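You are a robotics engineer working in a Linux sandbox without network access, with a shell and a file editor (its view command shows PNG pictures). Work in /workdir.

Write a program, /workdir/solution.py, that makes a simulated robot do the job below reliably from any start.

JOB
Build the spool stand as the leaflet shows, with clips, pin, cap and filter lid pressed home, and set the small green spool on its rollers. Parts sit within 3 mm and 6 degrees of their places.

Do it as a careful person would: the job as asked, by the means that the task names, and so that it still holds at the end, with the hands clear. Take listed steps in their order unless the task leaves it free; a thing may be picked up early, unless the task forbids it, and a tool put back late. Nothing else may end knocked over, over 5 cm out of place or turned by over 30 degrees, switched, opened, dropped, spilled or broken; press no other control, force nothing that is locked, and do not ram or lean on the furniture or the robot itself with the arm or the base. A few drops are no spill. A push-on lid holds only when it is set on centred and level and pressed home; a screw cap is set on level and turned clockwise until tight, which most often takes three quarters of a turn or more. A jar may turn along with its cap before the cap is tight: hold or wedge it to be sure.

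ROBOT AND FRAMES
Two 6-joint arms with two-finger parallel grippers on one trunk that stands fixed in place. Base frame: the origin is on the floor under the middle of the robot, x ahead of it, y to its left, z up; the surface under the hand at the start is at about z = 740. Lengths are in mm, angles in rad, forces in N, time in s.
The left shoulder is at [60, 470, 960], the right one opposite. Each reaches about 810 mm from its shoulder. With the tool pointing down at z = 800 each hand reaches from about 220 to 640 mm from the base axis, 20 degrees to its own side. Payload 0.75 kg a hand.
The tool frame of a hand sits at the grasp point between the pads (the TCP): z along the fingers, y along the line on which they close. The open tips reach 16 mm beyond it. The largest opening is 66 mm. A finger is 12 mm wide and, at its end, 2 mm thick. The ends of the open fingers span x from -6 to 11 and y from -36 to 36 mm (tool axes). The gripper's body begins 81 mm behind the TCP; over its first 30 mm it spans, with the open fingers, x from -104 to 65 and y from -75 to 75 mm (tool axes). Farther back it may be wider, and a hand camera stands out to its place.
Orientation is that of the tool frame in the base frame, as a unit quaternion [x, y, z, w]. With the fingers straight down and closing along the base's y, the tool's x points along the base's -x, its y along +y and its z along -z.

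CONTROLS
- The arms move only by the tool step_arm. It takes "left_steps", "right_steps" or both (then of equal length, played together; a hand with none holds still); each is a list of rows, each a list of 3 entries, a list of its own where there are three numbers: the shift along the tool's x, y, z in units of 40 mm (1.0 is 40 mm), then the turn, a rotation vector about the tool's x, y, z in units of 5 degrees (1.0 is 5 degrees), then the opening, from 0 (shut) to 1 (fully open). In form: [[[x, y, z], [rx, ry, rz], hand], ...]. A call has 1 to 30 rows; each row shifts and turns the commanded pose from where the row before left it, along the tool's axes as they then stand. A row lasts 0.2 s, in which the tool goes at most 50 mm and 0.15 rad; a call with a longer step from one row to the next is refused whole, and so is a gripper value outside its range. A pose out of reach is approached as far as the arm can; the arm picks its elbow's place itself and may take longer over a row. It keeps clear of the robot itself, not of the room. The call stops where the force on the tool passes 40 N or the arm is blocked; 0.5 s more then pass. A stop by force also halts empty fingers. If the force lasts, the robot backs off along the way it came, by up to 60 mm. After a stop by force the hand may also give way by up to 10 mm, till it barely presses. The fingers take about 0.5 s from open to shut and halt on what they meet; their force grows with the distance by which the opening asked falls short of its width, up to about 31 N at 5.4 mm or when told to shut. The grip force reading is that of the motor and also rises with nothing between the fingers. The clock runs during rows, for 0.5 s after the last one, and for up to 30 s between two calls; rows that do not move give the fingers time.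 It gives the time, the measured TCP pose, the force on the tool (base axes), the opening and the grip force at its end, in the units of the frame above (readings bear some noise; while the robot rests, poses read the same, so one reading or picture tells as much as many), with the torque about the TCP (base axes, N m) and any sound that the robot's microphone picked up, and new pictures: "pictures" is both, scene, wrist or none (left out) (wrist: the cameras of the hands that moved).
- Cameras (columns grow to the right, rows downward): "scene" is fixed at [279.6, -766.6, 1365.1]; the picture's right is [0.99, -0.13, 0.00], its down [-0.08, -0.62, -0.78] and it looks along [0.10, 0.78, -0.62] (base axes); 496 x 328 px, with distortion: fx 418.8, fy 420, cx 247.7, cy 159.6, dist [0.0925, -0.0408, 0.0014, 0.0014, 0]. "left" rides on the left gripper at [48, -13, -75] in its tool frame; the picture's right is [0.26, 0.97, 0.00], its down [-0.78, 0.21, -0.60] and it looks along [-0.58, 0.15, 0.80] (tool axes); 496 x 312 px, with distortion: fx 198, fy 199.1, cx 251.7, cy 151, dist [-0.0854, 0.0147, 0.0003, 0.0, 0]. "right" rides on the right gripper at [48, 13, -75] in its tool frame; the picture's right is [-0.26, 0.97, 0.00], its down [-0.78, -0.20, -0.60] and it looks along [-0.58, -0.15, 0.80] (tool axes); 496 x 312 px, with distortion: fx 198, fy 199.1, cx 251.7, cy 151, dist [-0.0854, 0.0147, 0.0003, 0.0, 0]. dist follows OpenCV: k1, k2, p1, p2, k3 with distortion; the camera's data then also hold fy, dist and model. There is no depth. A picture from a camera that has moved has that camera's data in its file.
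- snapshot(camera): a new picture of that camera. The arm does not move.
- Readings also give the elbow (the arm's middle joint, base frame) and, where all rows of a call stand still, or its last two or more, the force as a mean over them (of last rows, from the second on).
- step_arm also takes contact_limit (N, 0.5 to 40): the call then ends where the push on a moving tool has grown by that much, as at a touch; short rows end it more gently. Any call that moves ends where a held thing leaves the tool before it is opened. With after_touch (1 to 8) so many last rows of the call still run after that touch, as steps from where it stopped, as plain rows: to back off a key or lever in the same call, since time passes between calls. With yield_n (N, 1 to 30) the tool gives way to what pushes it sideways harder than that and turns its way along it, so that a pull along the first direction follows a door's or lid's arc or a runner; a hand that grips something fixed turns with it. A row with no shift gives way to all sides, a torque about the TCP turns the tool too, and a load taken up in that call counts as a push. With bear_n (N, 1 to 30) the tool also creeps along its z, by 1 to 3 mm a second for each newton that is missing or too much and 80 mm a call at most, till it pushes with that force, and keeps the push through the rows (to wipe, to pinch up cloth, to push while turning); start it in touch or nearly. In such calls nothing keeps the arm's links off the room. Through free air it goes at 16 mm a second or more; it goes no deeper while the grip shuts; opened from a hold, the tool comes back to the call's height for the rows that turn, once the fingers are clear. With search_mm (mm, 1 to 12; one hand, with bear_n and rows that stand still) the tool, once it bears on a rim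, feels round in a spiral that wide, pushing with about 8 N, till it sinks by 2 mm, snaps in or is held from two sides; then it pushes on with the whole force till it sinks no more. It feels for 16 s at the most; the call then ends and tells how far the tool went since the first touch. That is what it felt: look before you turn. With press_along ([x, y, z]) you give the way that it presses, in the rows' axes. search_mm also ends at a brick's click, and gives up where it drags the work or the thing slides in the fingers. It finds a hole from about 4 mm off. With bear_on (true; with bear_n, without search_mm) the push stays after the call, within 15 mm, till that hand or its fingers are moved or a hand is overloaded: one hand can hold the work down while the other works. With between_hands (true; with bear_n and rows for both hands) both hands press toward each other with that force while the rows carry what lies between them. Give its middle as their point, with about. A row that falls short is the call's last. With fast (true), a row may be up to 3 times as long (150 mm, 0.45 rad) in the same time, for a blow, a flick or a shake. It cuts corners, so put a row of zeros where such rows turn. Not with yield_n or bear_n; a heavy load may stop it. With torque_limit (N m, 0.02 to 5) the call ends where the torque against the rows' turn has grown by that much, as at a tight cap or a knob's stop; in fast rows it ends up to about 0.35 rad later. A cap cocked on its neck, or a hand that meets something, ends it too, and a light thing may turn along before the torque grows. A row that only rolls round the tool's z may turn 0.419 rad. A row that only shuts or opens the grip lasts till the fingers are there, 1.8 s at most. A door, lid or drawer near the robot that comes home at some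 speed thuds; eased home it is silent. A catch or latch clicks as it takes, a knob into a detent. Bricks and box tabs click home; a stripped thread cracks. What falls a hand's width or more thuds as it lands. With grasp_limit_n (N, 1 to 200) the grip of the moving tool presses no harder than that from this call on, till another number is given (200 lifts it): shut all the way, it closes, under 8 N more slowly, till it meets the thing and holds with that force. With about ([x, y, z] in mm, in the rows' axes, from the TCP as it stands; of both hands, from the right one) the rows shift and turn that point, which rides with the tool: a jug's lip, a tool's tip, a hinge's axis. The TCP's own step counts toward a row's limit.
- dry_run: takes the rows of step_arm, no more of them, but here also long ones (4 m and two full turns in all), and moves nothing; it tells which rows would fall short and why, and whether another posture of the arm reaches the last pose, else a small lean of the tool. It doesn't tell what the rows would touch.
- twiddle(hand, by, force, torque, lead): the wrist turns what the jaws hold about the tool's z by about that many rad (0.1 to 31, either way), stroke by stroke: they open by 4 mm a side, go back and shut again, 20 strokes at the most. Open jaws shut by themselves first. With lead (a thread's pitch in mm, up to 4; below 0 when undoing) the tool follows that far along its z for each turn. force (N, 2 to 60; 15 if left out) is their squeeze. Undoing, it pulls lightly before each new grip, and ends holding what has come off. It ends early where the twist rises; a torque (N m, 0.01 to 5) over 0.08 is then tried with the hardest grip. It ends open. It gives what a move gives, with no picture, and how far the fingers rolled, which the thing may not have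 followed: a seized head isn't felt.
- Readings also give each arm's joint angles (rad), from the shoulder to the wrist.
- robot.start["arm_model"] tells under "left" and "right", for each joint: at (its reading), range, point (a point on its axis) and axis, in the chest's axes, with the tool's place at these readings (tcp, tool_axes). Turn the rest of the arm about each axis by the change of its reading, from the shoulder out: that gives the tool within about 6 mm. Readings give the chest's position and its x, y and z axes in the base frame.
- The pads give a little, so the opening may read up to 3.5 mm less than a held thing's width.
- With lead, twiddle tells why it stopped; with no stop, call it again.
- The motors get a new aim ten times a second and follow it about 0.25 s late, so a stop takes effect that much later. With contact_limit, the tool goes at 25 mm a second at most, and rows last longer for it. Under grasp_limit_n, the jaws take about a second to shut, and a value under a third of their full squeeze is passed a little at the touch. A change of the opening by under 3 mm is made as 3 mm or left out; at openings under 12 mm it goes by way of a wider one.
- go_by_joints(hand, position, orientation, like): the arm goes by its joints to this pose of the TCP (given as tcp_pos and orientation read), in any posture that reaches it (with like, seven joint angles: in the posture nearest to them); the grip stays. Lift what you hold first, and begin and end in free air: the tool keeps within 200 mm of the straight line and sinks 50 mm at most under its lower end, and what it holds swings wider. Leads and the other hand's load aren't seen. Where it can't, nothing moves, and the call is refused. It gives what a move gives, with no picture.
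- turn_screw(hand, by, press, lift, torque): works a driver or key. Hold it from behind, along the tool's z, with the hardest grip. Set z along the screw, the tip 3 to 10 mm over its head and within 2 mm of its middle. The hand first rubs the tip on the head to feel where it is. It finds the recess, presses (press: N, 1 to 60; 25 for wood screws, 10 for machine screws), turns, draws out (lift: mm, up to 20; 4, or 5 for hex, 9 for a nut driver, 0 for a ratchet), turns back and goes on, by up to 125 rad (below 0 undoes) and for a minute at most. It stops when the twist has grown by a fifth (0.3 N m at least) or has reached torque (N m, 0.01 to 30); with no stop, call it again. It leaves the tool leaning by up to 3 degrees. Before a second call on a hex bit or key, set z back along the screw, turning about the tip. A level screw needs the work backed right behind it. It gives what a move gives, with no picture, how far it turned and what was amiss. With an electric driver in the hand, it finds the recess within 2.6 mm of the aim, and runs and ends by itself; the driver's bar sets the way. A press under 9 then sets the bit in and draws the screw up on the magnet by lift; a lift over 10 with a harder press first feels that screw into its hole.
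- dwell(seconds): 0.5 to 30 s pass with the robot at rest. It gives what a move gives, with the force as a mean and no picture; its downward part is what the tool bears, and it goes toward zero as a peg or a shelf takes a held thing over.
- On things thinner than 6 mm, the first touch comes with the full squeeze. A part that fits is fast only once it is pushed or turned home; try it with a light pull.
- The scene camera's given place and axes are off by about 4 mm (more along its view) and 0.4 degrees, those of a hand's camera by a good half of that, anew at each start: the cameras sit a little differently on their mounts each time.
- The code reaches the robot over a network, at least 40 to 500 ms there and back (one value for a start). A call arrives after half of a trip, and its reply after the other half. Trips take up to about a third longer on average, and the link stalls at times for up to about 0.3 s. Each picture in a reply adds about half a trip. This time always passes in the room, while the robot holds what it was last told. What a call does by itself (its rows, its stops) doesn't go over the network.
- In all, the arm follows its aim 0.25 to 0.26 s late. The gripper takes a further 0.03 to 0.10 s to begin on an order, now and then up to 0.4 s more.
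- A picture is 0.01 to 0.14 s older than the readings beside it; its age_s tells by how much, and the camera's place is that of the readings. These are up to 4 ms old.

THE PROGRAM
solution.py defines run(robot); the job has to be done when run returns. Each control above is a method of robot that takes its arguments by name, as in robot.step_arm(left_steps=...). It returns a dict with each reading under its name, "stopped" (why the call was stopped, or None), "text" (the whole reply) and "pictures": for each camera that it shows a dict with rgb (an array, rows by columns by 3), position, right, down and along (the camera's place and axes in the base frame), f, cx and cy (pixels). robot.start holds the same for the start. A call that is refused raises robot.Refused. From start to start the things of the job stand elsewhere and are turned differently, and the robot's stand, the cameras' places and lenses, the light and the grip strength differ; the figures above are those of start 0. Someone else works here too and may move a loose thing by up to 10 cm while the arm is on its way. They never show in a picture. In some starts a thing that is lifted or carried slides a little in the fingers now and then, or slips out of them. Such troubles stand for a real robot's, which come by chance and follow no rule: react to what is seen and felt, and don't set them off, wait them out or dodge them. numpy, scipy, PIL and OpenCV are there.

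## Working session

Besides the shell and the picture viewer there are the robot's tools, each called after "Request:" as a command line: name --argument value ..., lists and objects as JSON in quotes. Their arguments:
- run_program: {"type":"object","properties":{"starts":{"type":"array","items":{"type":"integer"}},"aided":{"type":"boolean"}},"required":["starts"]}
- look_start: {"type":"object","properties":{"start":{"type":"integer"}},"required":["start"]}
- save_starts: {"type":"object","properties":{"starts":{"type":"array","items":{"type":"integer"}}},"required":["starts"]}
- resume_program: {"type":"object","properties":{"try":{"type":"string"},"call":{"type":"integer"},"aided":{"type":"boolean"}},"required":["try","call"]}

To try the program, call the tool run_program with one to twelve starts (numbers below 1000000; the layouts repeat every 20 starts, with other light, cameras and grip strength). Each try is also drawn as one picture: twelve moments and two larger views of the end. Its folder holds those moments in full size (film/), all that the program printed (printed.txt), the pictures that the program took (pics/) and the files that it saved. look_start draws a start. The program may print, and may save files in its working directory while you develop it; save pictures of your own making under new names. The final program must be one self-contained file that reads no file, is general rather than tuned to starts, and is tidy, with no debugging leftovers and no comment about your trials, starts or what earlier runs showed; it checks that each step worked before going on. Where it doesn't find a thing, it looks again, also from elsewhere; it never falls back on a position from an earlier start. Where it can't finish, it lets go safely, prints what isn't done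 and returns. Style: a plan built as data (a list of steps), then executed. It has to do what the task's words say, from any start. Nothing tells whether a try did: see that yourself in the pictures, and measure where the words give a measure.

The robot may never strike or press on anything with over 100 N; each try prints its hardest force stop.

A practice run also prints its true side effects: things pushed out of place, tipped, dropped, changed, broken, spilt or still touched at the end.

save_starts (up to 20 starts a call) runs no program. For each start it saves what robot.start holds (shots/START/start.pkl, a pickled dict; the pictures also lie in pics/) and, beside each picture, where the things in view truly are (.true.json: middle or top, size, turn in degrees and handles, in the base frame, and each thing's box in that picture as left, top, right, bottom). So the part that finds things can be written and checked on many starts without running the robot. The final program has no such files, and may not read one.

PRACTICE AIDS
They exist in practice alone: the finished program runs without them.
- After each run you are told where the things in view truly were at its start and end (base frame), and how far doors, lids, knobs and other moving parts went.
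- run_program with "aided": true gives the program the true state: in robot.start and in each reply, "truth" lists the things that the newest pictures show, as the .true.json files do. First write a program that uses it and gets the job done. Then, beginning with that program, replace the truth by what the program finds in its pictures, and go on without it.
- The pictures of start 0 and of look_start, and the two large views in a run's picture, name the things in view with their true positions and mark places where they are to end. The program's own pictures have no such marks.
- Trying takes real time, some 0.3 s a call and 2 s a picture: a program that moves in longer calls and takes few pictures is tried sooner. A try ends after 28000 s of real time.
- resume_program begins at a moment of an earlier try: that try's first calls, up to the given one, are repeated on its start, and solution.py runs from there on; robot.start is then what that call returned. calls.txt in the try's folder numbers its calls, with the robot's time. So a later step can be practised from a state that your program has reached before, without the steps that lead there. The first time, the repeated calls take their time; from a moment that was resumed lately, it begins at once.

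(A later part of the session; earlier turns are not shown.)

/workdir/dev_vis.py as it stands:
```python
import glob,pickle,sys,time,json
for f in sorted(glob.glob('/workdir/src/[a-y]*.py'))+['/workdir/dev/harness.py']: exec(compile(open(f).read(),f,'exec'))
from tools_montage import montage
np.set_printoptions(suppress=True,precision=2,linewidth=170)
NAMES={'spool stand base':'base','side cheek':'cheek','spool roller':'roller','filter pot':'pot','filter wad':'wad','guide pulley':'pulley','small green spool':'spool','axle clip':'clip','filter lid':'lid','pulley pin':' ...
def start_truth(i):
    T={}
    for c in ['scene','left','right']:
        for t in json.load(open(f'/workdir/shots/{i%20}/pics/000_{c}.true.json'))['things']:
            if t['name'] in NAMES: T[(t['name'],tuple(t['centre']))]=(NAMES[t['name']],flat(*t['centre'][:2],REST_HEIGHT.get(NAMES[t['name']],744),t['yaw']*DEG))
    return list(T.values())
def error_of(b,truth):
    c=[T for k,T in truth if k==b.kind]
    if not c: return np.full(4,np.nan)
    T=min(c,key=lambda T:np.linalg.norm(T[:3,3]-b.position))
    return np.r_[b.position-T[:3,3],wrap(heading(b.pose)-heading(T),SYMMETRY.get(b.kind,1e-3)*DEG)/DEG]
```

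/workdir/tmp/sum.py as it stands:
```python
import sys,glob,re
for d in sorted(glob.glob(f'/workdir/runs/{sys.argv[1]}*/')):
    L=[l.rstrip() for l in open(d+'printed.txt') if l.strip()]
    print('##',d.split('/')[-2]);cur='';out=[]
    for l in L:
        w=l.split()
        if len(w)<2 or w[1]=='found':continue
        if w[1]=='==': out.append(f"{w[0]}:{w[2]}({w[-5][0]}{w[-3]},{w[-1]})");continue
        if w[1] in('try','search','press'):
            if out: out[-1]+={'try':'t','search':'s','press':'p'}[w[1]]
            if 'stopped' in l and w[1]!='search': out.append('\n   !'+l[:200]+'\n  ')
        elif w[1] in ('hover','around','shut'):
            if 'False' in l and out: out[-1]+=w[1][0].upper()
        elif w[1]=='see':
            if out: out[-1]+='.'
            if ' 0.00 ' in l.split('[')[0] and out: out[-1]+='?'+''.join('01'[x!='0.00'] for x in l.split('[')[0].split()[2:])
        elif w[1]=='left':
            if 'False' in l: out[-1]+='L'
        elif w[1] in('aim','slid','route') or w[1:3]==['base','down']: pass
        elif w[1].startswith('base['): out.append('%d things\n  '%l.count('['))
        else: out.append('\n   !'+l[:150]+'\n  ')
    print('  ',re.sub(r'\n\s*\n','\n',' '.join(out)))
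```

Request:
run_program --starts '[20,21,23,24,26,27]' --aided true

```text
start 20: the program ran to its end; ended at 858 s after 469 calls; force stops 1, the hardest at 40 N; side effects: none; picture: runs/026_start20/film.png
truly, at the start (base frame, mm): spool stand base middle [432.0, 56.0, 750.0], turned 91.0 degrees; side cheek middle [369.0, 394.0, 770.0], turned -84.0 degrees; spool roller middle [399.0, 308.0, 758.0], turned -84.0 degrees; side cheek middle [428.0, 401.0, 770.0], turned -84.0 degrees; spool roller middle [405.0, 253.0, 758.0], turned -84.0 degrees; filter pot middle [434.0, -185.0, 761.0], turned -75.0 degrees; filter wad middle [452.0, -252.0, 759.0], turned -75.0 degrees; guide pulley middle [525.0, -233.0, 751.0], turned -75.0 degrees; small green spool middle [519.0, 357.0, 814.0], turned -84.0 degrees; axle clip middle [360.0, -199.0, 756.0], turned -75.0 degrees; axle clip middle [374.0, -252.0, 756.0], turned -75.0 degrees; axle clip middle [388.0, -305.0, 756.0], turned -75.0 degrees; axle clip middle [402.0, -358.0, 756.0], turned -75.0 degrees; filter lid middle [471.0, -325.0, 752.0], turned -75.0 degrees; pulley pin middle [507.0, -166.0, 764.0], turned -75.0 degrees; pin cap middle [543.0, -306.0, 751.0], turned -75.0 degrees
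truly, at the end (base frame, mm): spool stand base middle [418.0, -8.0, 750.0], turned -28.0 degrees; side cheek middle [360.0, -16.0, 772.0], turned -28.0 degrees; spool roller middle [409.0, -3.0, 780.0], turned -28.0 degrees; side cheek middle [391.0, 44.0, 772.0], turned 152.0 degrees; spool roller middle [342.0, 32.0, 780.0], turned 153.0 degrees; filter pot middle [464.0, -32.0, 763.0], turned -62.0 degrees; guide pulley middle [523.0, -234.0, 751.0], turned -75.0 degrees; small green spool middle [519.0, 357.0, 814.0], turned -84.0 degrees; axle clip middle [326.0, 1.0, 798.0], turned 152.0 degrees; axle clip middle [393.0, -34.0, 798.0], turned 152.0 degrees; axle clip middle [425.0, 26.0, 798.0], turned -28.0 degrees; axle clip middle [357.0, 62.0, 798.0], turned -27.0 degrees; filter lid middle [464.0, -32.0, 782.0], turned -49.0 degrees; pulley pin middle [536.0, -200.0, 748.0], turned -177.0 degrees; pin cap middle [542.0, -306.0, 751.0], turned -75.0 degrees; spool stand parts tray middle [459.0, 349.0, 746.0], turned -84.0 degrees

start 21: the program ran to its end; ended at 688 s after 351 calls; force stops 0; side effects: none; picture: runs/026_start21/film.png
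truly, at the start (base frame, mm): spool stand base middle [476.0, 100.0, 750.0], turned -74.0 degrees; side cheek middle [331.0, 474.0, 770.0], turned -85.0 degrees; spool roller middle [359.0, 387.0, 758.0], turned -85.0 degrees; side cheek middle [391.0, 479.0, 770.0], turned -85.0 degrees; spool roller middle [364.0, 333.0, 758.0], turned -85.0 degrees; filter pot middle [389.0, -148.0, 761.0], turned -75.0 degrees; filter wad middle [407.0, -215.0, 759.0], turned -75.0 degrees; guide pulley middle [480.0, -195.0, 751.0], turned -75.0 degrees; small green spool middle [480.0, 434.0, 814.0], turned -85.0 degrees; axle clip middle [315.0, -163.0, 756.0], turned -75.0 degrees; axle clip middle [330.0, -216.0, 756.0], turned -75.0 degrees; axle clip middle [344.0, -269.0, 756.0], turned -75.0 degrees; axle clip middle [359.0, -322.0, 756.0], turned -75.0 degrees; filter lid middle [427.0, -287.0, 752.0], turned -75.0 degrees; pulley pin middle [461.0, -128.0, 764.0], turned -75.0 degrees; pin cap middle [500.0, -267.0, 751.0], turned -75.0 degrees
truly, at the end (base frame, mm): spool stand base middle [379.0, -11.0, 750.0], turned 0.0 degrees; side cheek middle [332.0, -46.0, 772.0], turned -180.0 degrees; spool roller middle [370.0, -11.0, 780.0], turned 0.0 degrees; spool roller middle [293.0, -10.0, 780.0], turned 180.0 degrees; filter pot middle [431.0, -11.0, 763.0], turned -50.0 degrees; guide pulley middle [479.0, -11.0, 767.0], turned -73.0 degrees; small green spool middle [331.0, -12.0, 851.0], turned 6.0 degrees; axle clip middle [294.0, -46.0, 798.0], turned 179.0 degrees; axle clip middle [370.0, -45.0, 798.0], turned -180.0 degrees; filter lid middle [431.0, -11.0, 782.0], turned -48.0 degrees; pin cap middle [480.0, -11.0, 783.0], turned -56.0 degrees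; spool stand parts tray middle [420.0, 427.0, 746.0], turned -85.0 degrees; spool stand fittings tray middle [411.0, -226.0, 748.0], turned -74.0 degrees

start 23: the program ran to its end; ended at 801 s after 465 calls; force stops 0; side effects: none; picture: runs/026_start23/film.png
truly, at the start (base frame, mm): spool stand base middle [486.0, 37.0, 750.0], turned 67.0 degrees; side cheek middle [345.0, 430.0, 770.0], turned -87.0 degrees; spool roller middle [369.0, 342.0, 758.0], turned -87.0 degrees; side cheek middle [405.0, 433.0, 770.0], turned -87.0 degrees; spool roller middle [372.0, 287.0, 758.0], turned -87.0 degrees; filter pot middle [432.0, -186.0, 761.0], turned -80.0 degrees; filter wad middle [443.0, -255.0, 759.0], turned -80.0 degrees; guide pulley middle [517.0, -242.0, 751.0], turned -80.0 degrees; small green spool middle [493.0, 383.0, 814.0], turned -87.0 degrees; axle clip middle [357.0, -193.0, 756.0], turned -80.0 degrees; axle clip middle [366.0, -247.0, 756.0], turned -80.0 degrees; axle clip middle [375.0, -302.0, 756.0], turned -80.0 degrees; axle clip middle [384.0, -356.0, 756.0], turned -80.0 degrees; filter lid middle [456.0, -329.0, 752.0], turned -80.0 degrees; pulley pin middle [506.0, -173.0, 764.0], turned -80.0 degrees; pin cap middle [530.0, -316.0, 751.0], turned -80.0 degrees
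truly, at the end (base frame, mm): spool stand base middle [426.0, -15.0, 750.0], turned -27.0 degrees; side cheek middle [368.0, -24.0, 772.0], turned -27.0 degrees; spool roller middle [417.0, -10.0, 780.0], turned -27.0 degrees; side cheek middle [398.0, 37.0, 772.0], turned 153.0 degrees; spool roller middle [349.0, 24.0, 780.0], turned 153.0 degrees; filter pot middle [471.0, -38.0, 763.0], turned -69.0 degrees; guide pulley middle [516.0, -244.0, 751.0], turned -80.0 degrees; axle clip middle [334.0, -7.0, 798.0], turned 153.0 degrees; axle clip middle [402.0, -41.0, 798.0], turned 153.0 degrees; axle clip middle [432.0, 20.0, 798.0], turned -27.0 degrees; axle clip middle [364.0, 54.0, 798.0], turned -26.0 degrees; filter lid middle [471.0, -38.0, 782.0], turned -49.0 degrees; pulley pin middle [481.0, -148.0, 748.0], turned 124.0 degrees; pin cap middle [528.0, -318.0, 751.0], turned -80.0 degrees; spool stand parts tray middle [433.0, 379.0, 746.0], turned -87.0 degrees; spool stand fittings tray middle [448.0, -265.0, 748.0], turned -80.0 degrees

start 24: the program ran to its end; ended at 822 s after 424 calls; force stops 0; side effects: none; picture: runs/026_start24/film.png
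truly, at the start (base frame, mm): spool stand base middle [482.0, -9.0, 750.0], turned 106.0 degrees; side cheek middle [381.0, 361.0, 770.0], turned -93.0 degrees; spool roller middle [396.0, 271.0, 758.0], turned -93.0 degrees; side cheek middle [441.0, 358.0, 770.0], turned -93.0 degrees; spool roller middle [393.0, 216.0, 758.0], turned -93.0 degrees; filter pot middle [456.0, -255.0, 761.0], turned -98.0 degrees; filter wad middle [446.0, -325.0, 759.0], turned -98.0 degrees; guide pulley middle [520.0, -335.0, 751.0], turned -98.0 degrees; small green spool middle [523.0, 299.0, 814.0], turned -93.0 degrees; axle clip middle [383.0, -239.0, 756.0], turned -98.0 degrees; axle clip middle [375.0, -294.0, 756.0], turned -98.0 degrees; axle clip middle [367.0, -348.0, 756.0], turned -98.0 degrees; axle clip middle [359.0, -403.0, 756.0], turned -98.0 degrees; filter lid middle [435.0, -399.0, 752.0], turned -98.0 degrees; pin cap middle [509.0, -410.0, 751.0], turned -98.0 degrees; spool stand fittings tray middle [449.0, -335.0, 748.0], turned -98.0 degrees
truly, at the end (base frame, mm): spool stand base middle [398.0, -38.0, 750.0], turned -46.0 degrees; side cheek middle [341.0, -27.0, 772.0], turned -46.0 degrees; spool roller middle [392.0, -31.0, 780.0], turned -46.0 degrees; side cheek middle [390.0, 20.0, 772.0], turned 133.0 degrees; spool roller middle [340.0, 23.0, 780.0], turned 134.0 degrees; filter pot middle [434.0, -75.0, 763.0], turned -80.0 degrees; filter wad middle [435.0, -75.0, 771.0], turned -69.0 degrees; guide pulley middle [519.0, -335.0, 751.0], turned -98.0 degrees; small green spool middle [523.0, 300.0, 814.0], turned -93.0 degrees; axle clip middle [315.0, 0.0, 798.0], turned -47.0 degrees; axle clip middle [364.0, 47.0, 798.0],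 turned 133.0 degrees; axle clip middle [367.0, -55.0, 798.0], turned -47.0 degrees; axle clip middle [417.0, -8.0, 798.0], turned -47.0 degrees; filter lid middle [434.0, -75.0, 782.0], turned -50.0 degrees; pulley pin middle [524.0, -294.0, 748.0], turned 109.0 degrees; pin cap middle [509.0, -409.0, 751.0], turned -98.0 degrees

start 26: the program ran to its end; ended at 607 s after 314 calls; force stops 0; side effects: none; picture: runs/026_start26/film.png
truly, at the start (base frame, mm): spool stand base middle [450.0, 57.0, 750.0], turned 21.0 degrees; side cheek middle [402.0, 399.0, 770.0], turned -88.0 degrees; spool roller middle [425.0, 311.0, 758.0], turned -88.0 degrees; side cheek middle [461.0, 401.0, 770.0], turned -88.0 degrees; spool roller middle [427.0, 256.0, 758.0], turned -88.0 degrees; filter pot middle [485.0, -136.0, 761.0], turned -96.0 degrees; filter wad middle [478.0, -206.0, 759.0], turned -96.0 degrees; guide pulley middle [553.0, -214.0, 751.0], turned -96.0 degrees; small green spool middle [548.0, 351.0, 814.0], turned -88.0 degrees; axle clip middle [411.0, -123.0, 756.0], turned -96.0 degrees; axle clip middle [406.0, -178.0, 756.0], turned -96.0 degrees; axle clip middle [400.0, -233.0, 756.0], turned -96.0 degrees; axle clip middle [394.0, -288.0, 756.0], turned -96.0 degrees; filter lid middle [470.0, -280.0, 752.0], turned -96.0 degrees; pulley pin middle [560.0, -144.0, 764.0], turned -96.0 degrees; pin cap middle [545.0, -288.0, 751.0], turned -96.0 degrees
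truly, at the end (base frame, mm): spool stand base middle [436.0, 22.0, 750.0], turned -24.0 degrees; side cheek middle [379.0, 10.0, 772.0], turned -24.0 degrees; spool roller middle [428.0, 26.0, 780.0], turned -24.0 degrees; filter pot middle [482.0, 1.0, 763.0], turned -82.0 degrees; guide pulley middle [527.0, -20.0, 767.0], turned -25.0 degrees; small green spool middle [394.0, 40.0, 851.0], turned -28.0 degrees; axle clip middle [344.0, 25.0, 798.0], turned 156.0 degrees; axle clip middle [413.0, -6.0, 798.0], turned -24.0 degrees; filter lid middle [482.0, 1.0, 782.0], turned -54.0 degrees; pin cap middle [527.0, -20.0, 783.0], turned -73.0 degrees; spool stand parts tray middle [488.0, 348.0, 746.0], turned -88.0 degrees; spool stand fittings tray middle [478.0, -216.0, 748.0], turned -95.0 degrees

start 27: the program ran to its end; ended at 1251 s after 616 calls; force stops 0; side effects: none; picture: runs/026_start27/film.png
truly, at the start (base frame, mm): spool stand base middle [428.0, -7.0, 750.0], turned 112.0 degrees; side cheek middle [311.0, 330.0, 770.0], turned -78.0 degrees; spool roller middle [349.0, 247.0, 758.0], turned -78.0 degrees; side cheek middle [369.0, 342.0, 770.0], turned -78.0 degrees; spool roller middle [361.0, 193.0, 758.0], turned -78.0 degrees; filter pot middle [410.0, -217.0, 761.0], turned -83.0 degrees; filter wad middle [419.0, -287.0, 759.0], turned -83.0 degrees; guide pulley middle [494.0, -277.0, 751.0], turned -83.0 degrees; small green spool middle [464.0, 308.0, 814.0], turned -78.0 degrees; axle clip middle [335.0, -222.0, 756.0], turned -83.0 degrees; axle clip middle [342.0, -277.0, 756.0], turned -83.0 degrees; axle clip middle [350.0, -331.0, 756.0], turned -83.0 degrees; axle clip middle [357.0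, -386.0, 756.0], turned -83.0 degrees; filter lid middle [429.0, -361.0, 752.0], turned -83.0 degrees; pulley pin middle [485.0, -208.0, 764.0], turned -83.0 degrees; pin cap middle [504.0, -351.0, 751.0], turned -83.0 degrees
truly, at the end (base frame, mm): spool stand base middle [383.0, -33.0, 750.0], turned -10.0 degrees; side cheek middle [331.0, -58.0, 772.0], turned 169.0 degrees; spool roller middle [374.0, -32.0, 780.0], turned -10.0 degrees; side cheek middle [343.0, 9.0, 772.0], turned 170.0 degrees; spool roller middle [299.0, -18.0, 780.0], turned 170.0 degrees; filter pot middle [434.0, -43.0, 763.0], turned -72.0 degrees; filter wad middle [435.0, -44.0, 771.0], turned -49.0 degrees; small green spool middle [464.0, 308.0, 814.0], turned -78.0 degrees; axle clip middle [293.0, -51.0, 798.0], turned 170.0 degrees; axle clip middle [305.0, 16.0, 798.0], turned 170.0 degrees; axle clip middle [368.0, -65.0, 798.0], turned 170.0 degrees; axle clip middle [380.0, 2.0, 798.0], turned 170.0 degrees; filter lid middle [434.0, -43.0, 782.0], turned -50.0 degrees; pulley pin middle [464.0, -208.0, 755.0], turned -116.0 degrees; spool stand parts tray middle [406.0, 294.0, 746.0], turned -78.0 degrees; spool stand fittings tray middle [425.0, -296.0, 748.0], turned -82.0 degrees
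```

```bash
cd /workdir; python3 tmp/sum.py 026
```

```text
## 026_start20
   16 things
   31:cheek(l3,0/0)..t 43:cheek(l8,10/10)..ttt 59:roller(l3,0/0)..tttt 73:roller(l7,0/0)..tttt 87:clip(r22,0/0)..tttt.tppp 111:clip(r63,10/10*)..ttpppp 127:clip(r22,0/0)..ttppp 143:clip(r69,10/10*)..ttpppp 159:filter(r24,5/5)..tt.tt 177:wad(r68,5/5)..tttt 191:lid(r14,5/5)..tppp 205:pin(r13,10/10)..?10tt.?10tt.?10tttt.?10ttpppp 
   !232 press 20 [-0.3 2.1 -7.1 | 0.3 -0.3 -0.1] [10.6  8.9  2.2] stopped in row 3 (right hand): the force on the tool passed its limit at 40 N (the readings are from after the stop); the commanded pose i
  pp.?10tpppppp.?10ttpppppp.?10tpppppp.tpppppp.?10tpppppp.?10tpppppp.tpppppp.pppppp.tpppppp.tpppppp.pppppp.tpppppp.tpppppp.tpppppp.tpppppp.tpppppp.tpppppp.tpppppp.tpppppp.tpppppp 
   !pin in its hole, attempt 1: the part does not go home
   421:pin(r13,10/10) 
   !pin in its hole, attempt 2: the part is not in the fingers
   431:pin(r13,10/10) 
   !pin in its hole, attempt 3: the part is not in the fingers
   441:pin(r13,10/10) 
   !pin in its hole, attempt 4: the part is not in the fingers
   450:pin(r13,10/10) 
   !pin in its hole, attempt 5: the part is not in the fingers
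   460:pin(r13,10/10) 
   !pin in its hole, attempt 6: the part is not in the fingers
   !Giving up: the part is not in the fingers. Not done: pin in its hole, pulley on the pin, cap on the pin, spool on the rollers.
  
## 026_start21
   16 things
   39:cheek(l7,0/0)..ttt.tt.tt 63:cheek(l8,10/10)..t 78:roller(l1,0/0)..tttt 92:roller(l5,0/0)..tttt 106:clip(r21,0/0)..tt.ttpppp 129:clip(r22,0/0)..tppp 143:clip(r21,0/0)..ttppp 158:clip(r22,0/0)..ttppp 173:filter(r21,0/0)..tt 185:wad(r67,0/0)..tt 198:lid(r13,5/5)..tppp 215:pin(r14,10/10)..?10tt.tt.tttppppp 241:pulley(r60,10/10)..tt.tt.ttt 262:cap(r30,10/10)..tppp 276:spool(l4,0/0) 
   !283 base unseen 0.00
   !292 base unseen 0.00
   !301 base unseen 0.00
  .?10.?00tt.?00tt.?00tt.?00tt.?00tt.?00tt.?00tt.?00tt.?00tt.?00tt.?00tt 
   !The spool stand is built and the spool is on its rollers.
  
## 026_start23
   16 things
   31:cheek(l4,0/0)..tttt.tt 51:cheek(l7,0/0)..t 66:roller(l2,0/0)..ttttttt 85:roller(l8,0/5)..ttttt 100:clip(r22,0/0)..ttppp 116:clip(r63,10/10*)..tpppp.pppp.tpppp 147:clip(r22,0/0)..tppp 161:clip(r70,10/10*)..ttpppp 179:filter(r25,5/5)..tt 191:wad(r68,5/5)..ttt 205:lid(r14,5/5)..tppp 219:pin(r14,10/10)..?10tt.tt.?10tt.?10tt.?10tt.?10ttt.ttttpppppp.?10tpppppp.?10pppppp.?10tpppppp.?10tpppppp.?10tpppppp.?10tpppppp.?10tpppppp.?10pppppp.?10tpppppp.?10pppppp.?10pppppp.?10ttttpppppp.?10pppppp.?10ttpppppp.?10tttpppppp.?10pppppp.?10tpppppp 
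   !pin in its hole, attempt 1: the part does not go home
   421:pin(r14,10/10) 
   !pin in its hole, attempt 2: the part is not in the fingers
   429:pin(r14,10/10) 
   !pin in its hole, attempt 3: the part is not in the fingers
   439:pin(r14,10/10) 
   !pin in its hole, attempt 4: the part is not in the fingers
   446:pin(r14,10/10) 
   !pin in its hole, attempt 5: the part is not in the fingers
   454:pin(r13,10/10) 
   !pin in its hole, attempt 6: the part is not in the fingers
   !Giving up: the part is not in the fingers. Not done: pin in its hole, pulley on the pin, cap on the pin, spool on the rollers.
  
## 026_start24
   16 things
   42:cheek(l2,0/0)..tt 56:cheek(l8,0/0)..t 68:roller(l3,0/0)..tttt 84:roller(l9,0/5)..tttt 98:clip(r21,0/0)..tppp 114:clip(r34,10/10)..tpppp.tpppp 136:clip(r22,0/0)..tppp 150:clip(r23,0/0)..ttppp 168:filter(r18,0/0)..tt 180:wad(r64,0/0)..tt 193:lid(r11,0/0)..tp 206:pin(r5,0/0)..tt.?10ttt.?10tt.?10tt.?10tt.tt.tt.?10tttt.?10tpppppp.?10tpppppp.?10pppppp.?10pppppp.?10ttpppppp.?10tpppppp.?10pppppp.?10tpppppp.?10pppppp.?10pppppp.?10tpppppp.?10pppppp.?10pppppp.?10tpppppp.?10pppppp.?10pppppp 
   !pin in its hole, attempt 1: the part does not go home
   388:pin(r5,0/0)H 
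   !389 forget holder [ 526.5 -273.4  743.6]
   !pin in its hole, attempt 2: the part is not as it was
   390:pin(r5,0/0)A 
   !pin in its hole, attempt 3: the part is not in the fingers
   398:pin(r5,0/0) 
   !pin in its hole, attempt 4: the part is not in the fingers
   405:pin(r5,0/0) 
   !pin in its hole, attempt 5: the part is not in the fingers
   413:pin(r5,0/0) 
   !pin in its hole, attempt 6: the part is not in the fingers
   !Giving up: the part is not in the fingers. Not done: pin in its hole, pulley on the pin, cap on the pin, spool on the rollers.
  
## 026_start26
   
   ! 14 recalibrated 0.96
   16 things
   30:cheek(l3,0/0)..tt 45:cheek(l8,10/10)..tt 59:roller(l2,0/0)..tttt 73:roller(l6,0/0)..tttt 87:clip(r21,0/0)..ttppp 104:clip(r74,15/15*)..ttpppp.tppp 126:clip(r23,0/0)..ttppp 144:clip(r85,20/20*)..tt.tppp 162:filter(r36,15/15)..tt 176:wad(r74,15/15)..ttt 189:lid(r20,15/15)..tppp 206:pin(r23,20/20)..tt.?10ttttpppppp.?10pppppp.?00ppppppL 246:pulley(r77,20/20)..tt.tt.tttt 271:cap(r40,20/20)..tt.ttppp 292:spool(l3,0/0) 
   !302 base unseen 0.00
   !304 base unseen 0.00
   !306 base unseen 0.00
  ..?01t 
   !The spool stand is built and the spool is on its rollers.
  
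## 026_start27
   16 things
   40:cheek(l7,5/5)..tt.ttt 61:cheek(l9,10/10)..t 74:roller(l2,0/0)..tttt 88:roller(l7,0/5)..tttttttt.?10tttttt.?10tttt.?10ttttt.?10ttttt.?10ttttt.?10ttttt.?10tttt.?10ttttt.?10ttttt.?10tttt.?10ttttt.?10ttttt.?10ttttt.?10ttttt.?10ttttt.?10ttttt.?10tttttt.?10ttttt.?10ttttt.?10ttttt.?10ttttt.?10ttttt.?10ttttt 
   !roller in its notches, attempt 1: the part does not go home
   269:roller(l7,0/5)..tttt 286:clip(r22,0/0)..ttpp 301:clip(r22,0/0)..ttppp 317:clip(r22,0/0)..tppp 333:clip(r22,0/0)..tppp 350:filter(r18,0/0)..tt 362:wad(r64,0/0)..ttt 378:lid(r10,0/0)..tppp 395:pin(r9,5/5)..?10tt.tt.tt.tt.tt.tt.tt.tt.?10tt.?10ttttpppppp.?10tpppppp.?10tpppppp.?10tpppppp.?10tpppppp.?10pppppp.?10tpppppp.?10pppppp.?10ttpppppp.?10ttpppppp.?10tpppppp.?10tpppppp.?10tpppppp.?10tpppppp.?10tpppppp 
   !pin in its hole, attempt 1: the part does not go home
   580:pin(r9,5/5)S 
   !pin in its hole, attempt 2: the part is not in the fingers
   588:pin(r9,5/5) 
   !pin in its hole, attempt 3: the part is not in the fingers
   597:pin(r9,5/5) 
   !pin in its hole, attempt 4: the part is not as it was
   598:pin(r9,5/5) 
   !pin in its hole, attempt 5: the part is not in the fingers
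   605:pin(r9,5/5)AS 
   !pin in its hole, attempt 6: the part is not in the fingers
   !Giving up: the part is not in the fingers. Not done: pin in its hole, pulley on the pin, cap on the pin, spool on the rollers.
  
```

```bash
cd /workdir && for s in 20 23 24 27; do echo "## $s"; awk '/== pin/{f=1} f{print; n++} n>44{exit}' runs/026_start$s/printed.txt | cut -c1-150; done
```

```text
## 20
205 == pin in its hole right price 13 lean 10/10
206 hover True 0.68 [-0.1 0.0 0.0 | -0.0 -0.0 0.2]
207 around True 0.86 [1.4 0.3 -2.2 | 0.0 0.2 -0.9]
209 shut 6.8 23.4 True 0.76 [0.2 -0.2 -0.7 | 0.3 -0.0 -0.2]
211 see 0.98 0.83 [-0.3 0.0 45.5 | 0.1 -0.9 -0.4] in hand [-0.4 -0.4 0.6 | 0.8 -0.9 0.3]
212 see 0.98 0.00 [0.4 2.9 20.1 | 0.3 -0.6 0.3] in hand [-0.4 -0.4 0.6 | 0.8 -0.9 0.3]
213 try 10 [-0.2 2.0 13.8 | 0.4 -0.0 -0.1] [-10.7  -9.4   9.8] 
214 try 10 [1.4 3.5 13.1 | 0.7 -0.6 0.2] [-1.7  0.5 12.5] 
216 see 1.00 0.00 [-1.1 -2.1 17.6 | -0.6 0.6 0.0] in hand [-0.4 -0.4 0.6 | 0.8 -0.9 0.3]
217 try 10 [1.4 1.7 11.9 | 0.3 -0.3 -0.0] [10.4  8.2  8.9] 
218 try 10 [2.3 2.7 11.5 | 0.6 -0.7 0.2] [ 8.2  7.9 10.2] 
220 see 0.98 0.00 [-1.3 -2.3 18.1 | -0.5 0.2 0.1] in hand [-0.4 -0.4 0.6 | 0.8 -0.9 0.3]
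221 try 10 [-1.0 -0.4 11.1 | -0.2 0.3 -0.0] [-12.5 -12.    8.2] 
222 try 10 [0.5 1.7 10.0 | 0.4 -0.2 0.1] [3.9 4.2 8.9] 
223 try 8 [1.6 3.2 9.2 | 0.8 -0.7 0.1] [9.4 8.7 8.5] 
224 try 8 [2.5 3.8 9.0 | 0.9 -0.6 -0.1] [-13.8 -12.4   7.1] 
226 see 0.94 0.00 [2.3 3.5 25.4 | 0.8 -0.8 -0.0] in hand [-0.4 -0.4 0.6 | 0.8 -0.9 0.3]
227 try 10 [-2.4 -0.7 9.1 | -0.1 0.1 -0.1] [-3.6 -3.6  7.2] 
228 try 8 [-0.1 1.6 8.5 | 0.2 -0.3 0.0] [-6.1 -5.6  4.9] 
229 press 2 [2.0 4.4 6.5 | 0.6 -0.6 -0.1] [4.  4.3 8. ] 
230 press 8 [2.6 5.0 5.1 | 1.1 -1.1 -0.1] [11.7 12.2 12.7] 
231 press 14 [3.4 5.9 3.8 | 1.1 -1.1 -0.1] [-3.4 -1.3 13.4] 
232 press 20 [-0.3 2.1 -7.1 | 0.3 -0.3 -0.1] [10.6  8.9  2.2] stopped in row 3 (right hand): the force on the tool passed its limit at 40 N (the readi
233 press 26 [-2.9 -1.3 -6.9 | -0.7 0.4 0.3] [-9.6 -6.6  6.7] 
234 press 32 [-3.0 -1.6 -7.0 | -0.5 0.3 0.1] [ 6.6  7.4 14.7] 
236 see 0.91 0.00 [1.9 0.4 14.6 | 0.4 -0.2 0.2] in hand [-0.4 -0.4 0.6 | 0.8 -0.9 0.3]
237 try 8 [0.5 -0.6 7.0 | 0.2 -0.1 -0.0] [1.6 0.4 2.2] 
238 press 2 [-2.4 -3.3 -5.1 | -0.6 0.7 0.0] [-13.4 -12.4   1.6] 
239 press 8 [-2.1 -3.3 -6.6 | -0.5 0.5 0.2] [13.9 11.8 -2.5] 
240 press 14 [-1.2 -2.5 -4.6 | -0.4 0.3 0.1] [ -9.4 -10.    0.3] 
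241 press 20 [-1.4 -2.9 -6.1 | -0.4 0.4 0.1] [-3.2 -3.5  2.5] 
242 press 26 [-1.5 -3.1 -6.9 | -0.5 0.5 0.1] [-3.2 -2.9  9.2] 
243 press 32 [-1.5 -3.4 -7.0 | -0.6 0.3 0.1] [ 8.4  7.7 16.9] 
245 see 0.91 0.00 [2.7 1.8 15.2 | 0.2 -0.1 -0.2] in hand [-0.4 -0.4 0.6 | 0.8 -0.9 0.3]
246 try 8 [2.1 2.5 9.5 | 0.2 -0.4 0.1] [2.2 0.9 3.4] 
247 try 8 [0.3 2.5 2.6 | 0.2 0.2 0.2] [-2.8 -2.2  1.7] 
248 press 2 [0.2 1.8 -1.9 | 0.1 0.2 0.1] [-3.9 -2.4  2.5] 
249 press 8 [-0.5 0.6 -2.6 | -0.2 0.3 0.1] [ 9.8  9.3 -0.7] 
250 press 14 [-2.7 -2.1 -7.0 | -0.6 0.7 0.1] [5.7 6.7 1.9] 
251 press 20 [-2.1 -3.4 -7.1 | -1.1 0.8 0.1] [-14.3 -12.4   3.7] 
252 press 26 [-2.2 -3.6 -7.1 | -1.0 0.6 0.1] [ 0.6  1.1 11.2] 
253 press 32 [-2.0 -3.6 -7.1 | -1.1 0.7 0.2] [-9.4 -8.9 14. ] 
255 see 0.94 0.00 [0.7 1.1 26.1 | 0.4 -0.3 0.3] in hand [-0.4 -0.4 0.6 | 0.8 -0.9 0.3]
256 try 10 [-0.1 0.1 7.7 | 0.1 -0.1 -0.0] [2.3 1.2 2.7] 
257 press 2 [3.4 2.7 1.9 | 0.5 -0.7 -0.1] [-0.2 -0.1  3.1] 
## 23
219 == pin in its hole right price 14 lean 10/10
220 hover True 0.76 [-0.0 0.0 0.0 | -0.0 -0.0 0.1]
221 around True 0.87 [-0.4 -0.8 -5.6 | -0.3 0.4 1.0]
224 shut 6.5 25.7 True 0.74 [-1.1 0.7 -1.2 | -0.6 -0.2 -0.4]
226 see 0.99 0.78 [2.3 -2.6 43.6 | 0.9 -0.1 -0.3] in hand [0.7 0.0 1.0 | 0.2 -1.2 0.7]
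227 see 1.00 0.00 [-0.4 3.7 18.1 | 0.5 -0.2 0.4] in hand [0.7 0.0 1.0 | 0.2 -1.2 0.7]
228 try 10 [-1.2 3.1 14.0 | 0.6 -0.0 0.3] [-4.7 -1.1 10.7] 
229 try 10 [0.1 4.4 13.9 | 1.0 -0.3 0.2] [ 0.1  2.2 12.2] 
231 see 0.99 0.66 [1.8 1.0 25.2 | -0.4 -0.0 -0.1] in hand [0.9 -0.1 0.9 | 0.2 -0.5 0.8]
232 try 10 [-1.2 -0.1 13.2 | 0.5 -0.3 0.1] [10.6  9.9  6.5] 
233 try 10 [0.5 1.7 12.6 | 0.6 -0.5 -0.3] [-10.9  -9.7   7.7] 
235 see 0.95 0.00 [-0.6 1.0 19.5 | 0.2 -0.1 0.1] in hand [0.9 -0.1 0.9 | 0.2 -0.5 0.8]
236 try 10 [-2.1 0.1 13.6 | 0.3 0.1 0.1] [-8.2 -6.3  9.7] 
237 try 10 [-0.2 2.6 13.0 | 0.5 0.0 -0.1] [-12.  -10.5   7.7] 
239 see 0.97 0.00 [-3.2 -1.1 18.0 | -0.4 0.5 0.3] in hand [0.9 -0.1 0.9 | 0.2 -0.5 0.8]
240 try 10 [-2.2 -0.1 12.2 | -0.1 0.3 -0.4] [-11.2 -10.1   7.5] 
241 try 10 [0.1 3.2 10.6 | 0.5 -0.0 -0.2] [ 0.4 -0.3  7.9] 
243 see 1.00 0.00 [-6.2 -3.3 14.7 | -0.6 0.7 0.0] in hand [0.9 -0.1 0.9 | 0.2 -0.5 0.8]
244 try 10 [0.2 -1.4 10.6 | 0.3 0.1 -0.3] [-14.2 -12.    1.2] 
245 try 10 [1.0 -0.7 10.5 | 0.5 -0.2 -0.2] [-12.3 -10.9   5.5] 
247 see 0.98 0.00 [2.6 2.4 23.1 | 0.4 -0.4 -0.1] in hand [0.9 -0.1 0.9 | 0.2 -0.5 0.8]
248 try 10 [1.1 2.4 10.1 | 0.5 -0.2 -0.1] [8.3 7.5 7.1] 
249 try 8 [1.2 2.5 10.2 | 0.4 -0.0 -0.1] [-13.2 -11.3   5.3] 
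250 try 8 [2.1 3.6 9.5 | 0.7 -0.3 -0.0] [-7.5 -5.8  9. ] 
252 see 0.99 0.61 [0.6 -0.2 25.6 | 0.3 0.4 0.1] in hand [0.9 -1.1 -1.8 | -0.2 -0.5 0.9]
253 try 10 [1.5 1.3 10.6 | 0.5 -0.2 -0.3] [9.6 6.7 7.4] 
254 try 10 [2.7 2.9 9.4 | 0.8 -0.7 -0.2] [3.1 3.  7.1] 
255 try 8 [1.1 1.4 9.5 | 0.4 -0.2 0.1] [-4.1 -3.1  5.7] 
256 try 8 [1.7 2.1 8.5 | 0.6 -0.5 -0.0] [2.1 1.2 7.2] 
257 press 2 [3.3 4.2 6.3 | 1.1 -0.8 0.0] [-4.8 -4.5  8.6] 
258 press 8 [4.1 5.0 5.1 | 1.0 -1.1 -0.3] [-3.4 -1.3 10.5] 
259 press 14 [1.3 -0.4 -5.1 | -0.1 -0.1 -0.0] [-1.4  1.3 10. ] 
260 press 20 [-0.3 -2.1 -5.3 | -0.5 0.1 -0.1] [11.7  9.6  8.9] 
261 press 26 [-0.1 -2.2 -5.3 | -0.4 -0.3 0.3] [12.9 11.  13.2] 
262 press 32 [0.0 -2.2 -5.3 | -0.5 -0.1 0.3] [-12.1  -8.2  27. ] 
264 see 1.00 0.00 [0.8 -4.8 9.5 | -0.2 0.4 -0.5] in hand [0.9 -1.1 -1.8 | -0.2 -0.5 0.9]
265 try 8 [-0.1 -2.1 3.8 | -0.0 0.2 0.1] [-13.3 -11.2   1.8] 
266 press 2 [1.7 -0.2 -0.7 | 0.4 -0.2 -0.2] [1.4 1.2 2.5] 
267 press 8 [0.4 -1.9 -5.4 | -0.3 0.3 0.0] [-10.5  -9.2   7.1] 
268 press 14 [0.4 -2.0 -5.4 | -0.3 0.3 0.0] [10.6 10.6  6.4] 
269 press 20 [0.3 -2.2 -5.3 | -0.5 0.2 0.1] [-5.9 -5.   9.5] 
270 press 26 [0.3 -2.2 -5.4 | -0.5 0.1 0.0] [-3.  -2.  14.2] 
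271 press 32 [0.4 -2.3 -5.4 | -0.4 0.0 -0.1] [ 9.6  8.8 19.9] 
273 see 0.95 0.00 [-0.1 1.4 7.1 | -0.2 0.3 -0.4] in hand [0.9 -1.1 -1.8 | -0.2 -0.5 0.9]
274 press 2 [-1.0 0.7 -1.9 | -0.1 0.1 0.1] [1.5 1.9 3. ] 
## 24
206 == pin in its hole right price 5 lean 0/0
207 hover True 0.67 [-1.2 -0.3 -0.0 | 0.0 0.0 0.7]
208 around True 0.81 [0.4 -0.4 -0.8 | -0.1 0.2 -1.0]
210 shut 6.7 32.7 True 0.79 [-1.4 0.0 1.0 | -1.4 0.2 0.2]
212 see 1.00 0.87 [-0.1 -0.7 47.1 | -1.1 -2.0 0.0] in hand [0.8 -0.1 -1.7 | 2.6 0.1 -0.2]
213 see 1.00 0.69 [-1.7 -0.6 18.0 | -1.9 0.3 -0.1] in hand [2.9 -0.4 -1.1 | 4.2 1.2 -0.2]
214 try 10 [1.7 0.9 14.0 | 0.5 -0.2 -0.2] [5.8 6.3 7.1] 
215 try 10 [2.9 1.9 13.8 | 0.7 -0.5 -0.1] [-2.4 -3.6 13.7] 
217 see 1.00 0.00 [1.8 1.2 21.7 | 0.3 -0.3 0.1] in hand [2.9 -0.4 -1.1 | 4.2 1.2 -0.2]
218 try 10 [0.6 0.0 10.1 | 0.4 -0.4 -0.2] [-7.6 -5.9  5. ] 
219 try 8 [0.6 0.2 9.9 | 0.5 -0.3 0.2] [ -9.6 -10.2   8.3] 
220 try 8 [1.4 0.7 9.1 | 0.6 -0.5 0.1] [-8.4 -9.1 13. ] 
222 see 1.00 0.00 [1.6 0.8 9.3 | 0.4 -0.6 0.1] in hand [2.9 -0.4 -1.1 | 4.2 1.2 -0.2]
223 try 8 [1.6 0.8 9.1 | 0.5 -0.5 0.2] [-10.   -9.6   6. ] 
224 try 8 [2.1 1.1 9.2 | 0.5 -0.5 0.2] [-1.8 -3.1 12.1] 
226 see 1.00 0.00 [-2.6 2.2 19.4 | -0.3 0.3 0.2] in hand [2.9 -0.4 -1.1 | 4.2 1.2 -0.2]
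227 try 10 [-0.3 4.1 13.3 | 0.9 -0.2 -0.0] [5.4 5.9 9.7] 
228 try 10 [0.8 4.8 13.0 | 0.8 -0.5 -0.3] [ 0.6  1.1 11.6] 
230 see 0.98 0.00 [-0.2 -2.1 20.5 | 0.1 -0.3 0.2] in hand [2.9 -0.4 -1.1 | 4.2 1.2 -0.2]
231 try 10 [-0.5 -0.8 12.7 | 0.3 -0.0 0.1] [-11.1  -9.9   8.4] 
232 try 10 [2.1 0.8 12.0 | 0.7 -0.5 -0.0] [-7.8 -7.1  8.7] 
234 see 0.97 0.69 [0.8 -2.1 23.0 | -0.8 0.1 0.1] in hand [3.6 -1.5 -3.8 | 4.8 1.7 -0.3]
235 try 10 [2.5 0.5 14.3 | -0.1 -0.4 -0.2] [-1.2 -2.4  8.4] 
236 try 10 [3.9 1.8 13.4 | 0.4 -0.6 -0.1] [-9.  -8.  10.2] 
238 see 0.95 0.85 [0.9 -0.3 22.1 | -2.1 1.0 0.1] in hand [4.1 -1.8 -4.4 | 6.1 3.8 -0.5]
239 try 10 [2.1 0.3 13.3 | 0.1 -0.1 -0.3] [8.5 7.3 2.8] 
240 try 10 [4.1 2.2 11.7 | 0.7 -0.6 -0.1] [ 0.6 -0.4  8.1] 
242 see 0.97 0.00 [2.2 -1.4 21.0 | 0.1 -0.0 0.0] in hand [4.1 -1.8 -4.4 | 6.1 3.8 -0.5]
243 try 10 [2.1 -1.0 11.7 | 0.1 0.1 -0.1] [ 1.5 -0.3  6.8] 
244 try 10 [3.8 0.1 10.5 | 0.2 -0.5 -0.0] [ 0.1 -1.8  8.3] 
245 try 8 [3.8 0.4 10.4 | 0.3 -0.5 0.1] [-0.2 -1.   8.5] 
246 try 8 [5.5 1.6 8.8 | 0.8 -0.7 -0.2] [ 1.3 -1.2  8.7] 
248 see 1.00 0.00 [-0.3 1.1 10.0 | -0.2 -0.1 0.1] in hand [4.1 -1.8 -4.4 | 6.1 3.8 -0.5]
249 try 8 [-0.6 1.5 8.1 | 0.0 0.0 -0.0] [-1.6  0.3  7.6] 
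250 press 2 [2.1 3.9 4.7 | 0.6 -0.5 -0.1] [-4.3 -3.7 10.5] 
251 press 8 [3.0 4.6 2.3 | 0.8 -0.7 -0.2] [3.5 4.1 9.9] 
252 press 14 [0.9 1.4 -3.5 | 0.1 -0.2 -0.1] [ 7.   5.  14.1] 
253 press 20 [0.8 1.4 -3.4 | 0.1 -0.2 -0.1] [11.6  8.7  9.8] 
254 press 26 [0.8 1.3 -3.5 | 0.1 -0.3 -0.1] [ 2.1  1.1 14. ] 
255 press 32 [0.8 1.3 -3.6 | 0.1 -0.3 -0.1] [ 4.   3.1 17.9] 
257 see 0.95 0.00 [-0.3 -0.4 21.5 | 0.1 0.1 -0.4] in hand [4.1 -1.8 -4.4 | 6.1 3.8 -0.5]
258 try 10 [-1.0 -2.2 8.4 | -0.2 0.2 -0.1] [-1.2 -0.6  3. ] 
259 press 2 [-1.9 -2.0 -3.1 | -0.1 0.3 0.0] [ 0.7 -0.7  6.8] 
260 press 8 [-1.7 -2.1 -3.1 | -0.2 0.2 -0.0] [ 0.6 -0.2  3.6] 
261 press 14 [-1.7 -2.0 -3.1 | -0.1 0.2 0.0] [-0.3  0.5  5.8] 
## 27
395 == pin in its hole right price 9 lean 5/5
396 hover True 0.83 [-2.3 -0.0 0.0 | -0.0 0.0 -1.1]
397 around True 0.93 [1.6 -0.7 -0.9 | -0.0 0.1 0.4]
399 shut 6.6 33.1 True 0.76 [-0.6 -0.3 0.9 | -0.4 -0.9 0.3]
401 see 1.00 0.85 [-4.2 2.5 45.0 | 0.2 -1.1 0.2] in hand [0.2 -0.4 -0.7 | 1.2 -1.5 -0.5]
402 see 1.00 0.00 [1.9 -3.5 16.8 | -0.3 0.1 -0.2] in hand [0.2 -0.4 -0.7 | 1.2 -1.5 -0.5]
403 try 10 [4.3 -1.8 14.2 | -0.1 -0.5 -0.2] [-2.7 -4.   9.3] 
404 try 10 [5.3 -1.1 14.0 | 0.0 -0.5 -0.2] [-7.5 -9.1 12.2] 
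406 see 1.00 0.62 [2.5 -1.5 19.4 | -4.4 4.6 0.1] in hand [-0.1 -0.6 -1.3 | 2.9 4.8 -0.8]
407 try 10 [4.2 -0.1 14.2 | -0.1 -0.3 -0.2] [11.5  8.8  1. ] 
408 try 10 [4.8 0.6 14.3 | 0.2 -0.6 -0.1] [-5.1 -5.4 11.3] 
410 see 0.98 0.70 [2.4 -1.2 19.2 | -1.9 5.7 -0.1] in hand [-1.7 -0.5 -1.7 | 1.4 10.0 -0.5]
411 try 10 [4.2 -0.0 15.5 | 0.2 -0.5 -0.4] [9.7 7.9 0.4] 
412 try 10 [4.5 0.7 15.3 | 0.3 -0.8 0.3] [-2.6 -4.   9.9] 
414 see 0.96 0.80 [-1.4 0.1 22.3 | 3.6 -6.6 0.1] in hand [1.4 -0.6 -0.6 | 1.5 2.6 -0.5]
415 try 10 [1.0 2.4 13.0 | 0.1 -0.5 0.1] [-14.  -11.2   5.3] 
416 try 10 [2.6 3.1 12.7 | 0.6 -0.7 -0.0] [1.6 2.2 9.8] 
418 see 1.00 0.70 [1.4 2.0 24.4 | 0.2 -0.6 -0.1] in hand [1.2 -0.7 -1.0 | 1.8 2.4 -0.4]
419 try 10 [3.9 0.1 12.8 | 0.6 -0.8 0.2] [9.2 7.7 8.8] 
420 try 10 [3.9 0.4 12.8 | 0.7 -0.9 0.1] [-10.2 -10.    9.5] 
422 see 0.98 0.70 [0.7 -1.9 20.4 | -0.3 -2.5 -0.1] in hand [0.3 -1.2 -3.1 | 3.2 0.1 -0.4]
423 try 10 [5.2 2.1 13.6 | 0.2 -1.0 -0.4] [-14.4 -11.5   7. ] 
424 try 10 [6.4 2.8 13.4 | 0.5 -1.1 -0.1] [-1.7 -1.6 10. ] 
426 see 0.99 0.74 [0.5 -1.1 17.7 | 1.0 -1.6 0.0] in hand [-1.6 -1.1 -3.7 | 3.0 -1.9 -0.4]
427 try 10 [1.8 0.4 14.3 | 0.3 -0.7 -0.1] [-14.6 -13.8   4. ] 
428 try 10 [4.2 2.5 13.5 | 0.7 -1.0 -0.2] [-7.1 -5.1  7.1] 
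430 see 0.95 0.68 [1.1 -0.2 22.2 | -0.1 0.5 0.2] in hand [-1.4 -1.0 -3.7 | 2.8 -1.3 -0.5]
431 try 10 [2.7 0.0 12.4 | 0.2 -0.2 -0.1] [8.5 5.8 7.2] 
432 try 10 [3.3 0.5 12.0 | 0.2 -0.4 -0.1] [-1.9 -2.8  8.9] 
434 see 0.94 0.00 [-0.4 2.4 22.1 | 0.3 -0.3 0.1] in hand [-1.4 -1.0 -3.7 | 2.8 -1.3 -0.5]
435 try 10 [0.7 3.2 11.7 | -0.1 -0.1 0.1] [-15.7 -13.1   5. ] 
436 try 10 [1.2 3.3 11.4 | 0.3 -0.4 -0.0] [12.4 11.9  3. ] 
438 see 0.97 0.00 [1.2 -1.9 22.2 | -0.1 0.0 -0.3] in hand [-1.4 -1.0 -3.7 | 2.8 -1.3 -0.5]
439 try 10 [-0.4 -2.1 10.9 | -0.1 0.0 -0.2] [-10.   -9.2   8.6] 
440 try 10 [1.2 -1.2 9.4 | -0.0 -0.3 -0.0] [-1.1 -3.   7.7] 
441 try 8 [1.4 -1.1 9.3 | 0.1 -0.3 -0.0] [-1.8 -1.5  8.9] 
442 try 8 [3.7 0.3 7.1 | 0.6 -0.8 -0.1] [2.6 1.9 8.1] 
443 press 2 [5.4 1.5 4.6 | 0.6 -0.9 -0.1] [7.1 4.5 8. ] 
444 press 8 [5.6 1.3 3.8 | 0.7 -1.0 -0.1] [14.1 11.5  6.7] 
445 press 14 [2.3 -3.4 -4.3 | -0.7 -0.3 0.1] [ 9.1  6.5 11.6] 
446 press 20 [1.3 -4.5 -4.0 | -0.8 -0.3 0.2] [-1.8 -1.7 10.2] 
447 press 26 [0.9 -4.9 -4.3 | -0.9 -0.6 0.2] [11.8 11.1 14.3] 
448 press 32 [0.9 -4.7 -4.5 | -1.1 -0.6 0.4] [-8.1 -5.7 23. ] 
450 see 0.99 0.00 [0.0 -0.3 9.3 | -0.0 0.1 0.0] in hand [-1.4 -1.0 -3.7 | 2.8 -1.3 -0.5]
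451 try 8 [-0.9 -2.2 0.4 | -0.6 0.2 -0.2] [-6.9 -7.1  2. ] 
```

```bash
cd /workdir && cat tmp/crop.py; ls runs/026_start20/*pin_*.pkl runs/026_start20/*holder_*.pkl | head -12; python3 tmp/crop.py pin 50 4 $(ls runs/026_start20/*pin_see.pkl | head -8) $(ls runs/026_start21/*pin_see.pkl | head -4)
```

```text
exec(open('/workdir/dev_vis.py').read())
# crop.py kind half cols files...
kind=sys.argv[1].split(',');half=int(sys.argv[2]);cols=int(sys.argv[3]);k=1320//cols//(2*half) or 1
ims=[]
for f in sys.argv[4:]:
    shop=load(f);h=shop.hands[shop.working]
    bs=[b for b in shop.sight.bodies if b.kind in kind]
    b=min(bs,key=lambda b:np.linalg.norm(b.position-h.position))
    c=h.view.project(carry(inverse(h.camera.pose)@b.pose,b.shape.middle));c=(h.view.size-1-c).astype(int)
    im=overlay(shop.sight,h,k) if not os.environ.get('RAW') else draw(h,[],k)
    im=np.pad(im,((half*k,half*k),(half*k,half*k),(0,0)))[c[1]*k:(c[1]+2*half)*k,c[0]*k:(c[0]+2*half)*k].copy()
    cv2.putText(im,f.split('start')[1][:-4],(4,14),0,0.45,(0,255,255),1);ims.append(im)
while len(ims)%cols: ims.append(ims[0]*0)
cv2.imwrite('/workdir/tmp/m.png',np.vstack([np.hstack(ims[i:i+cols]) for i in range(0,len(ims),cols)]))
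runs/026_start20/v0206_holder_hover.pkl
runs/026_start20/v0207_holder_around.pkl
runs/026_start20/v0209_holder_shut.pkl
runs/026_start20/v0211_pin_see.pkl
runs/026_start20/v0212_pin_see.pkl
runs/026_start20/v0216_pin_see.pkl
runs/026_start20/v0220_pin_see.pkl
runs/026_start20/v0226_pin_see.pkl
runs/026_start20/v0236_pin_see.pkl
runs/026_start20/v0245_pin_see.pkl
runs/026_start20/v0255_pin_see.pkl
runs/026_start20/v0264_pin_see.pkl
```

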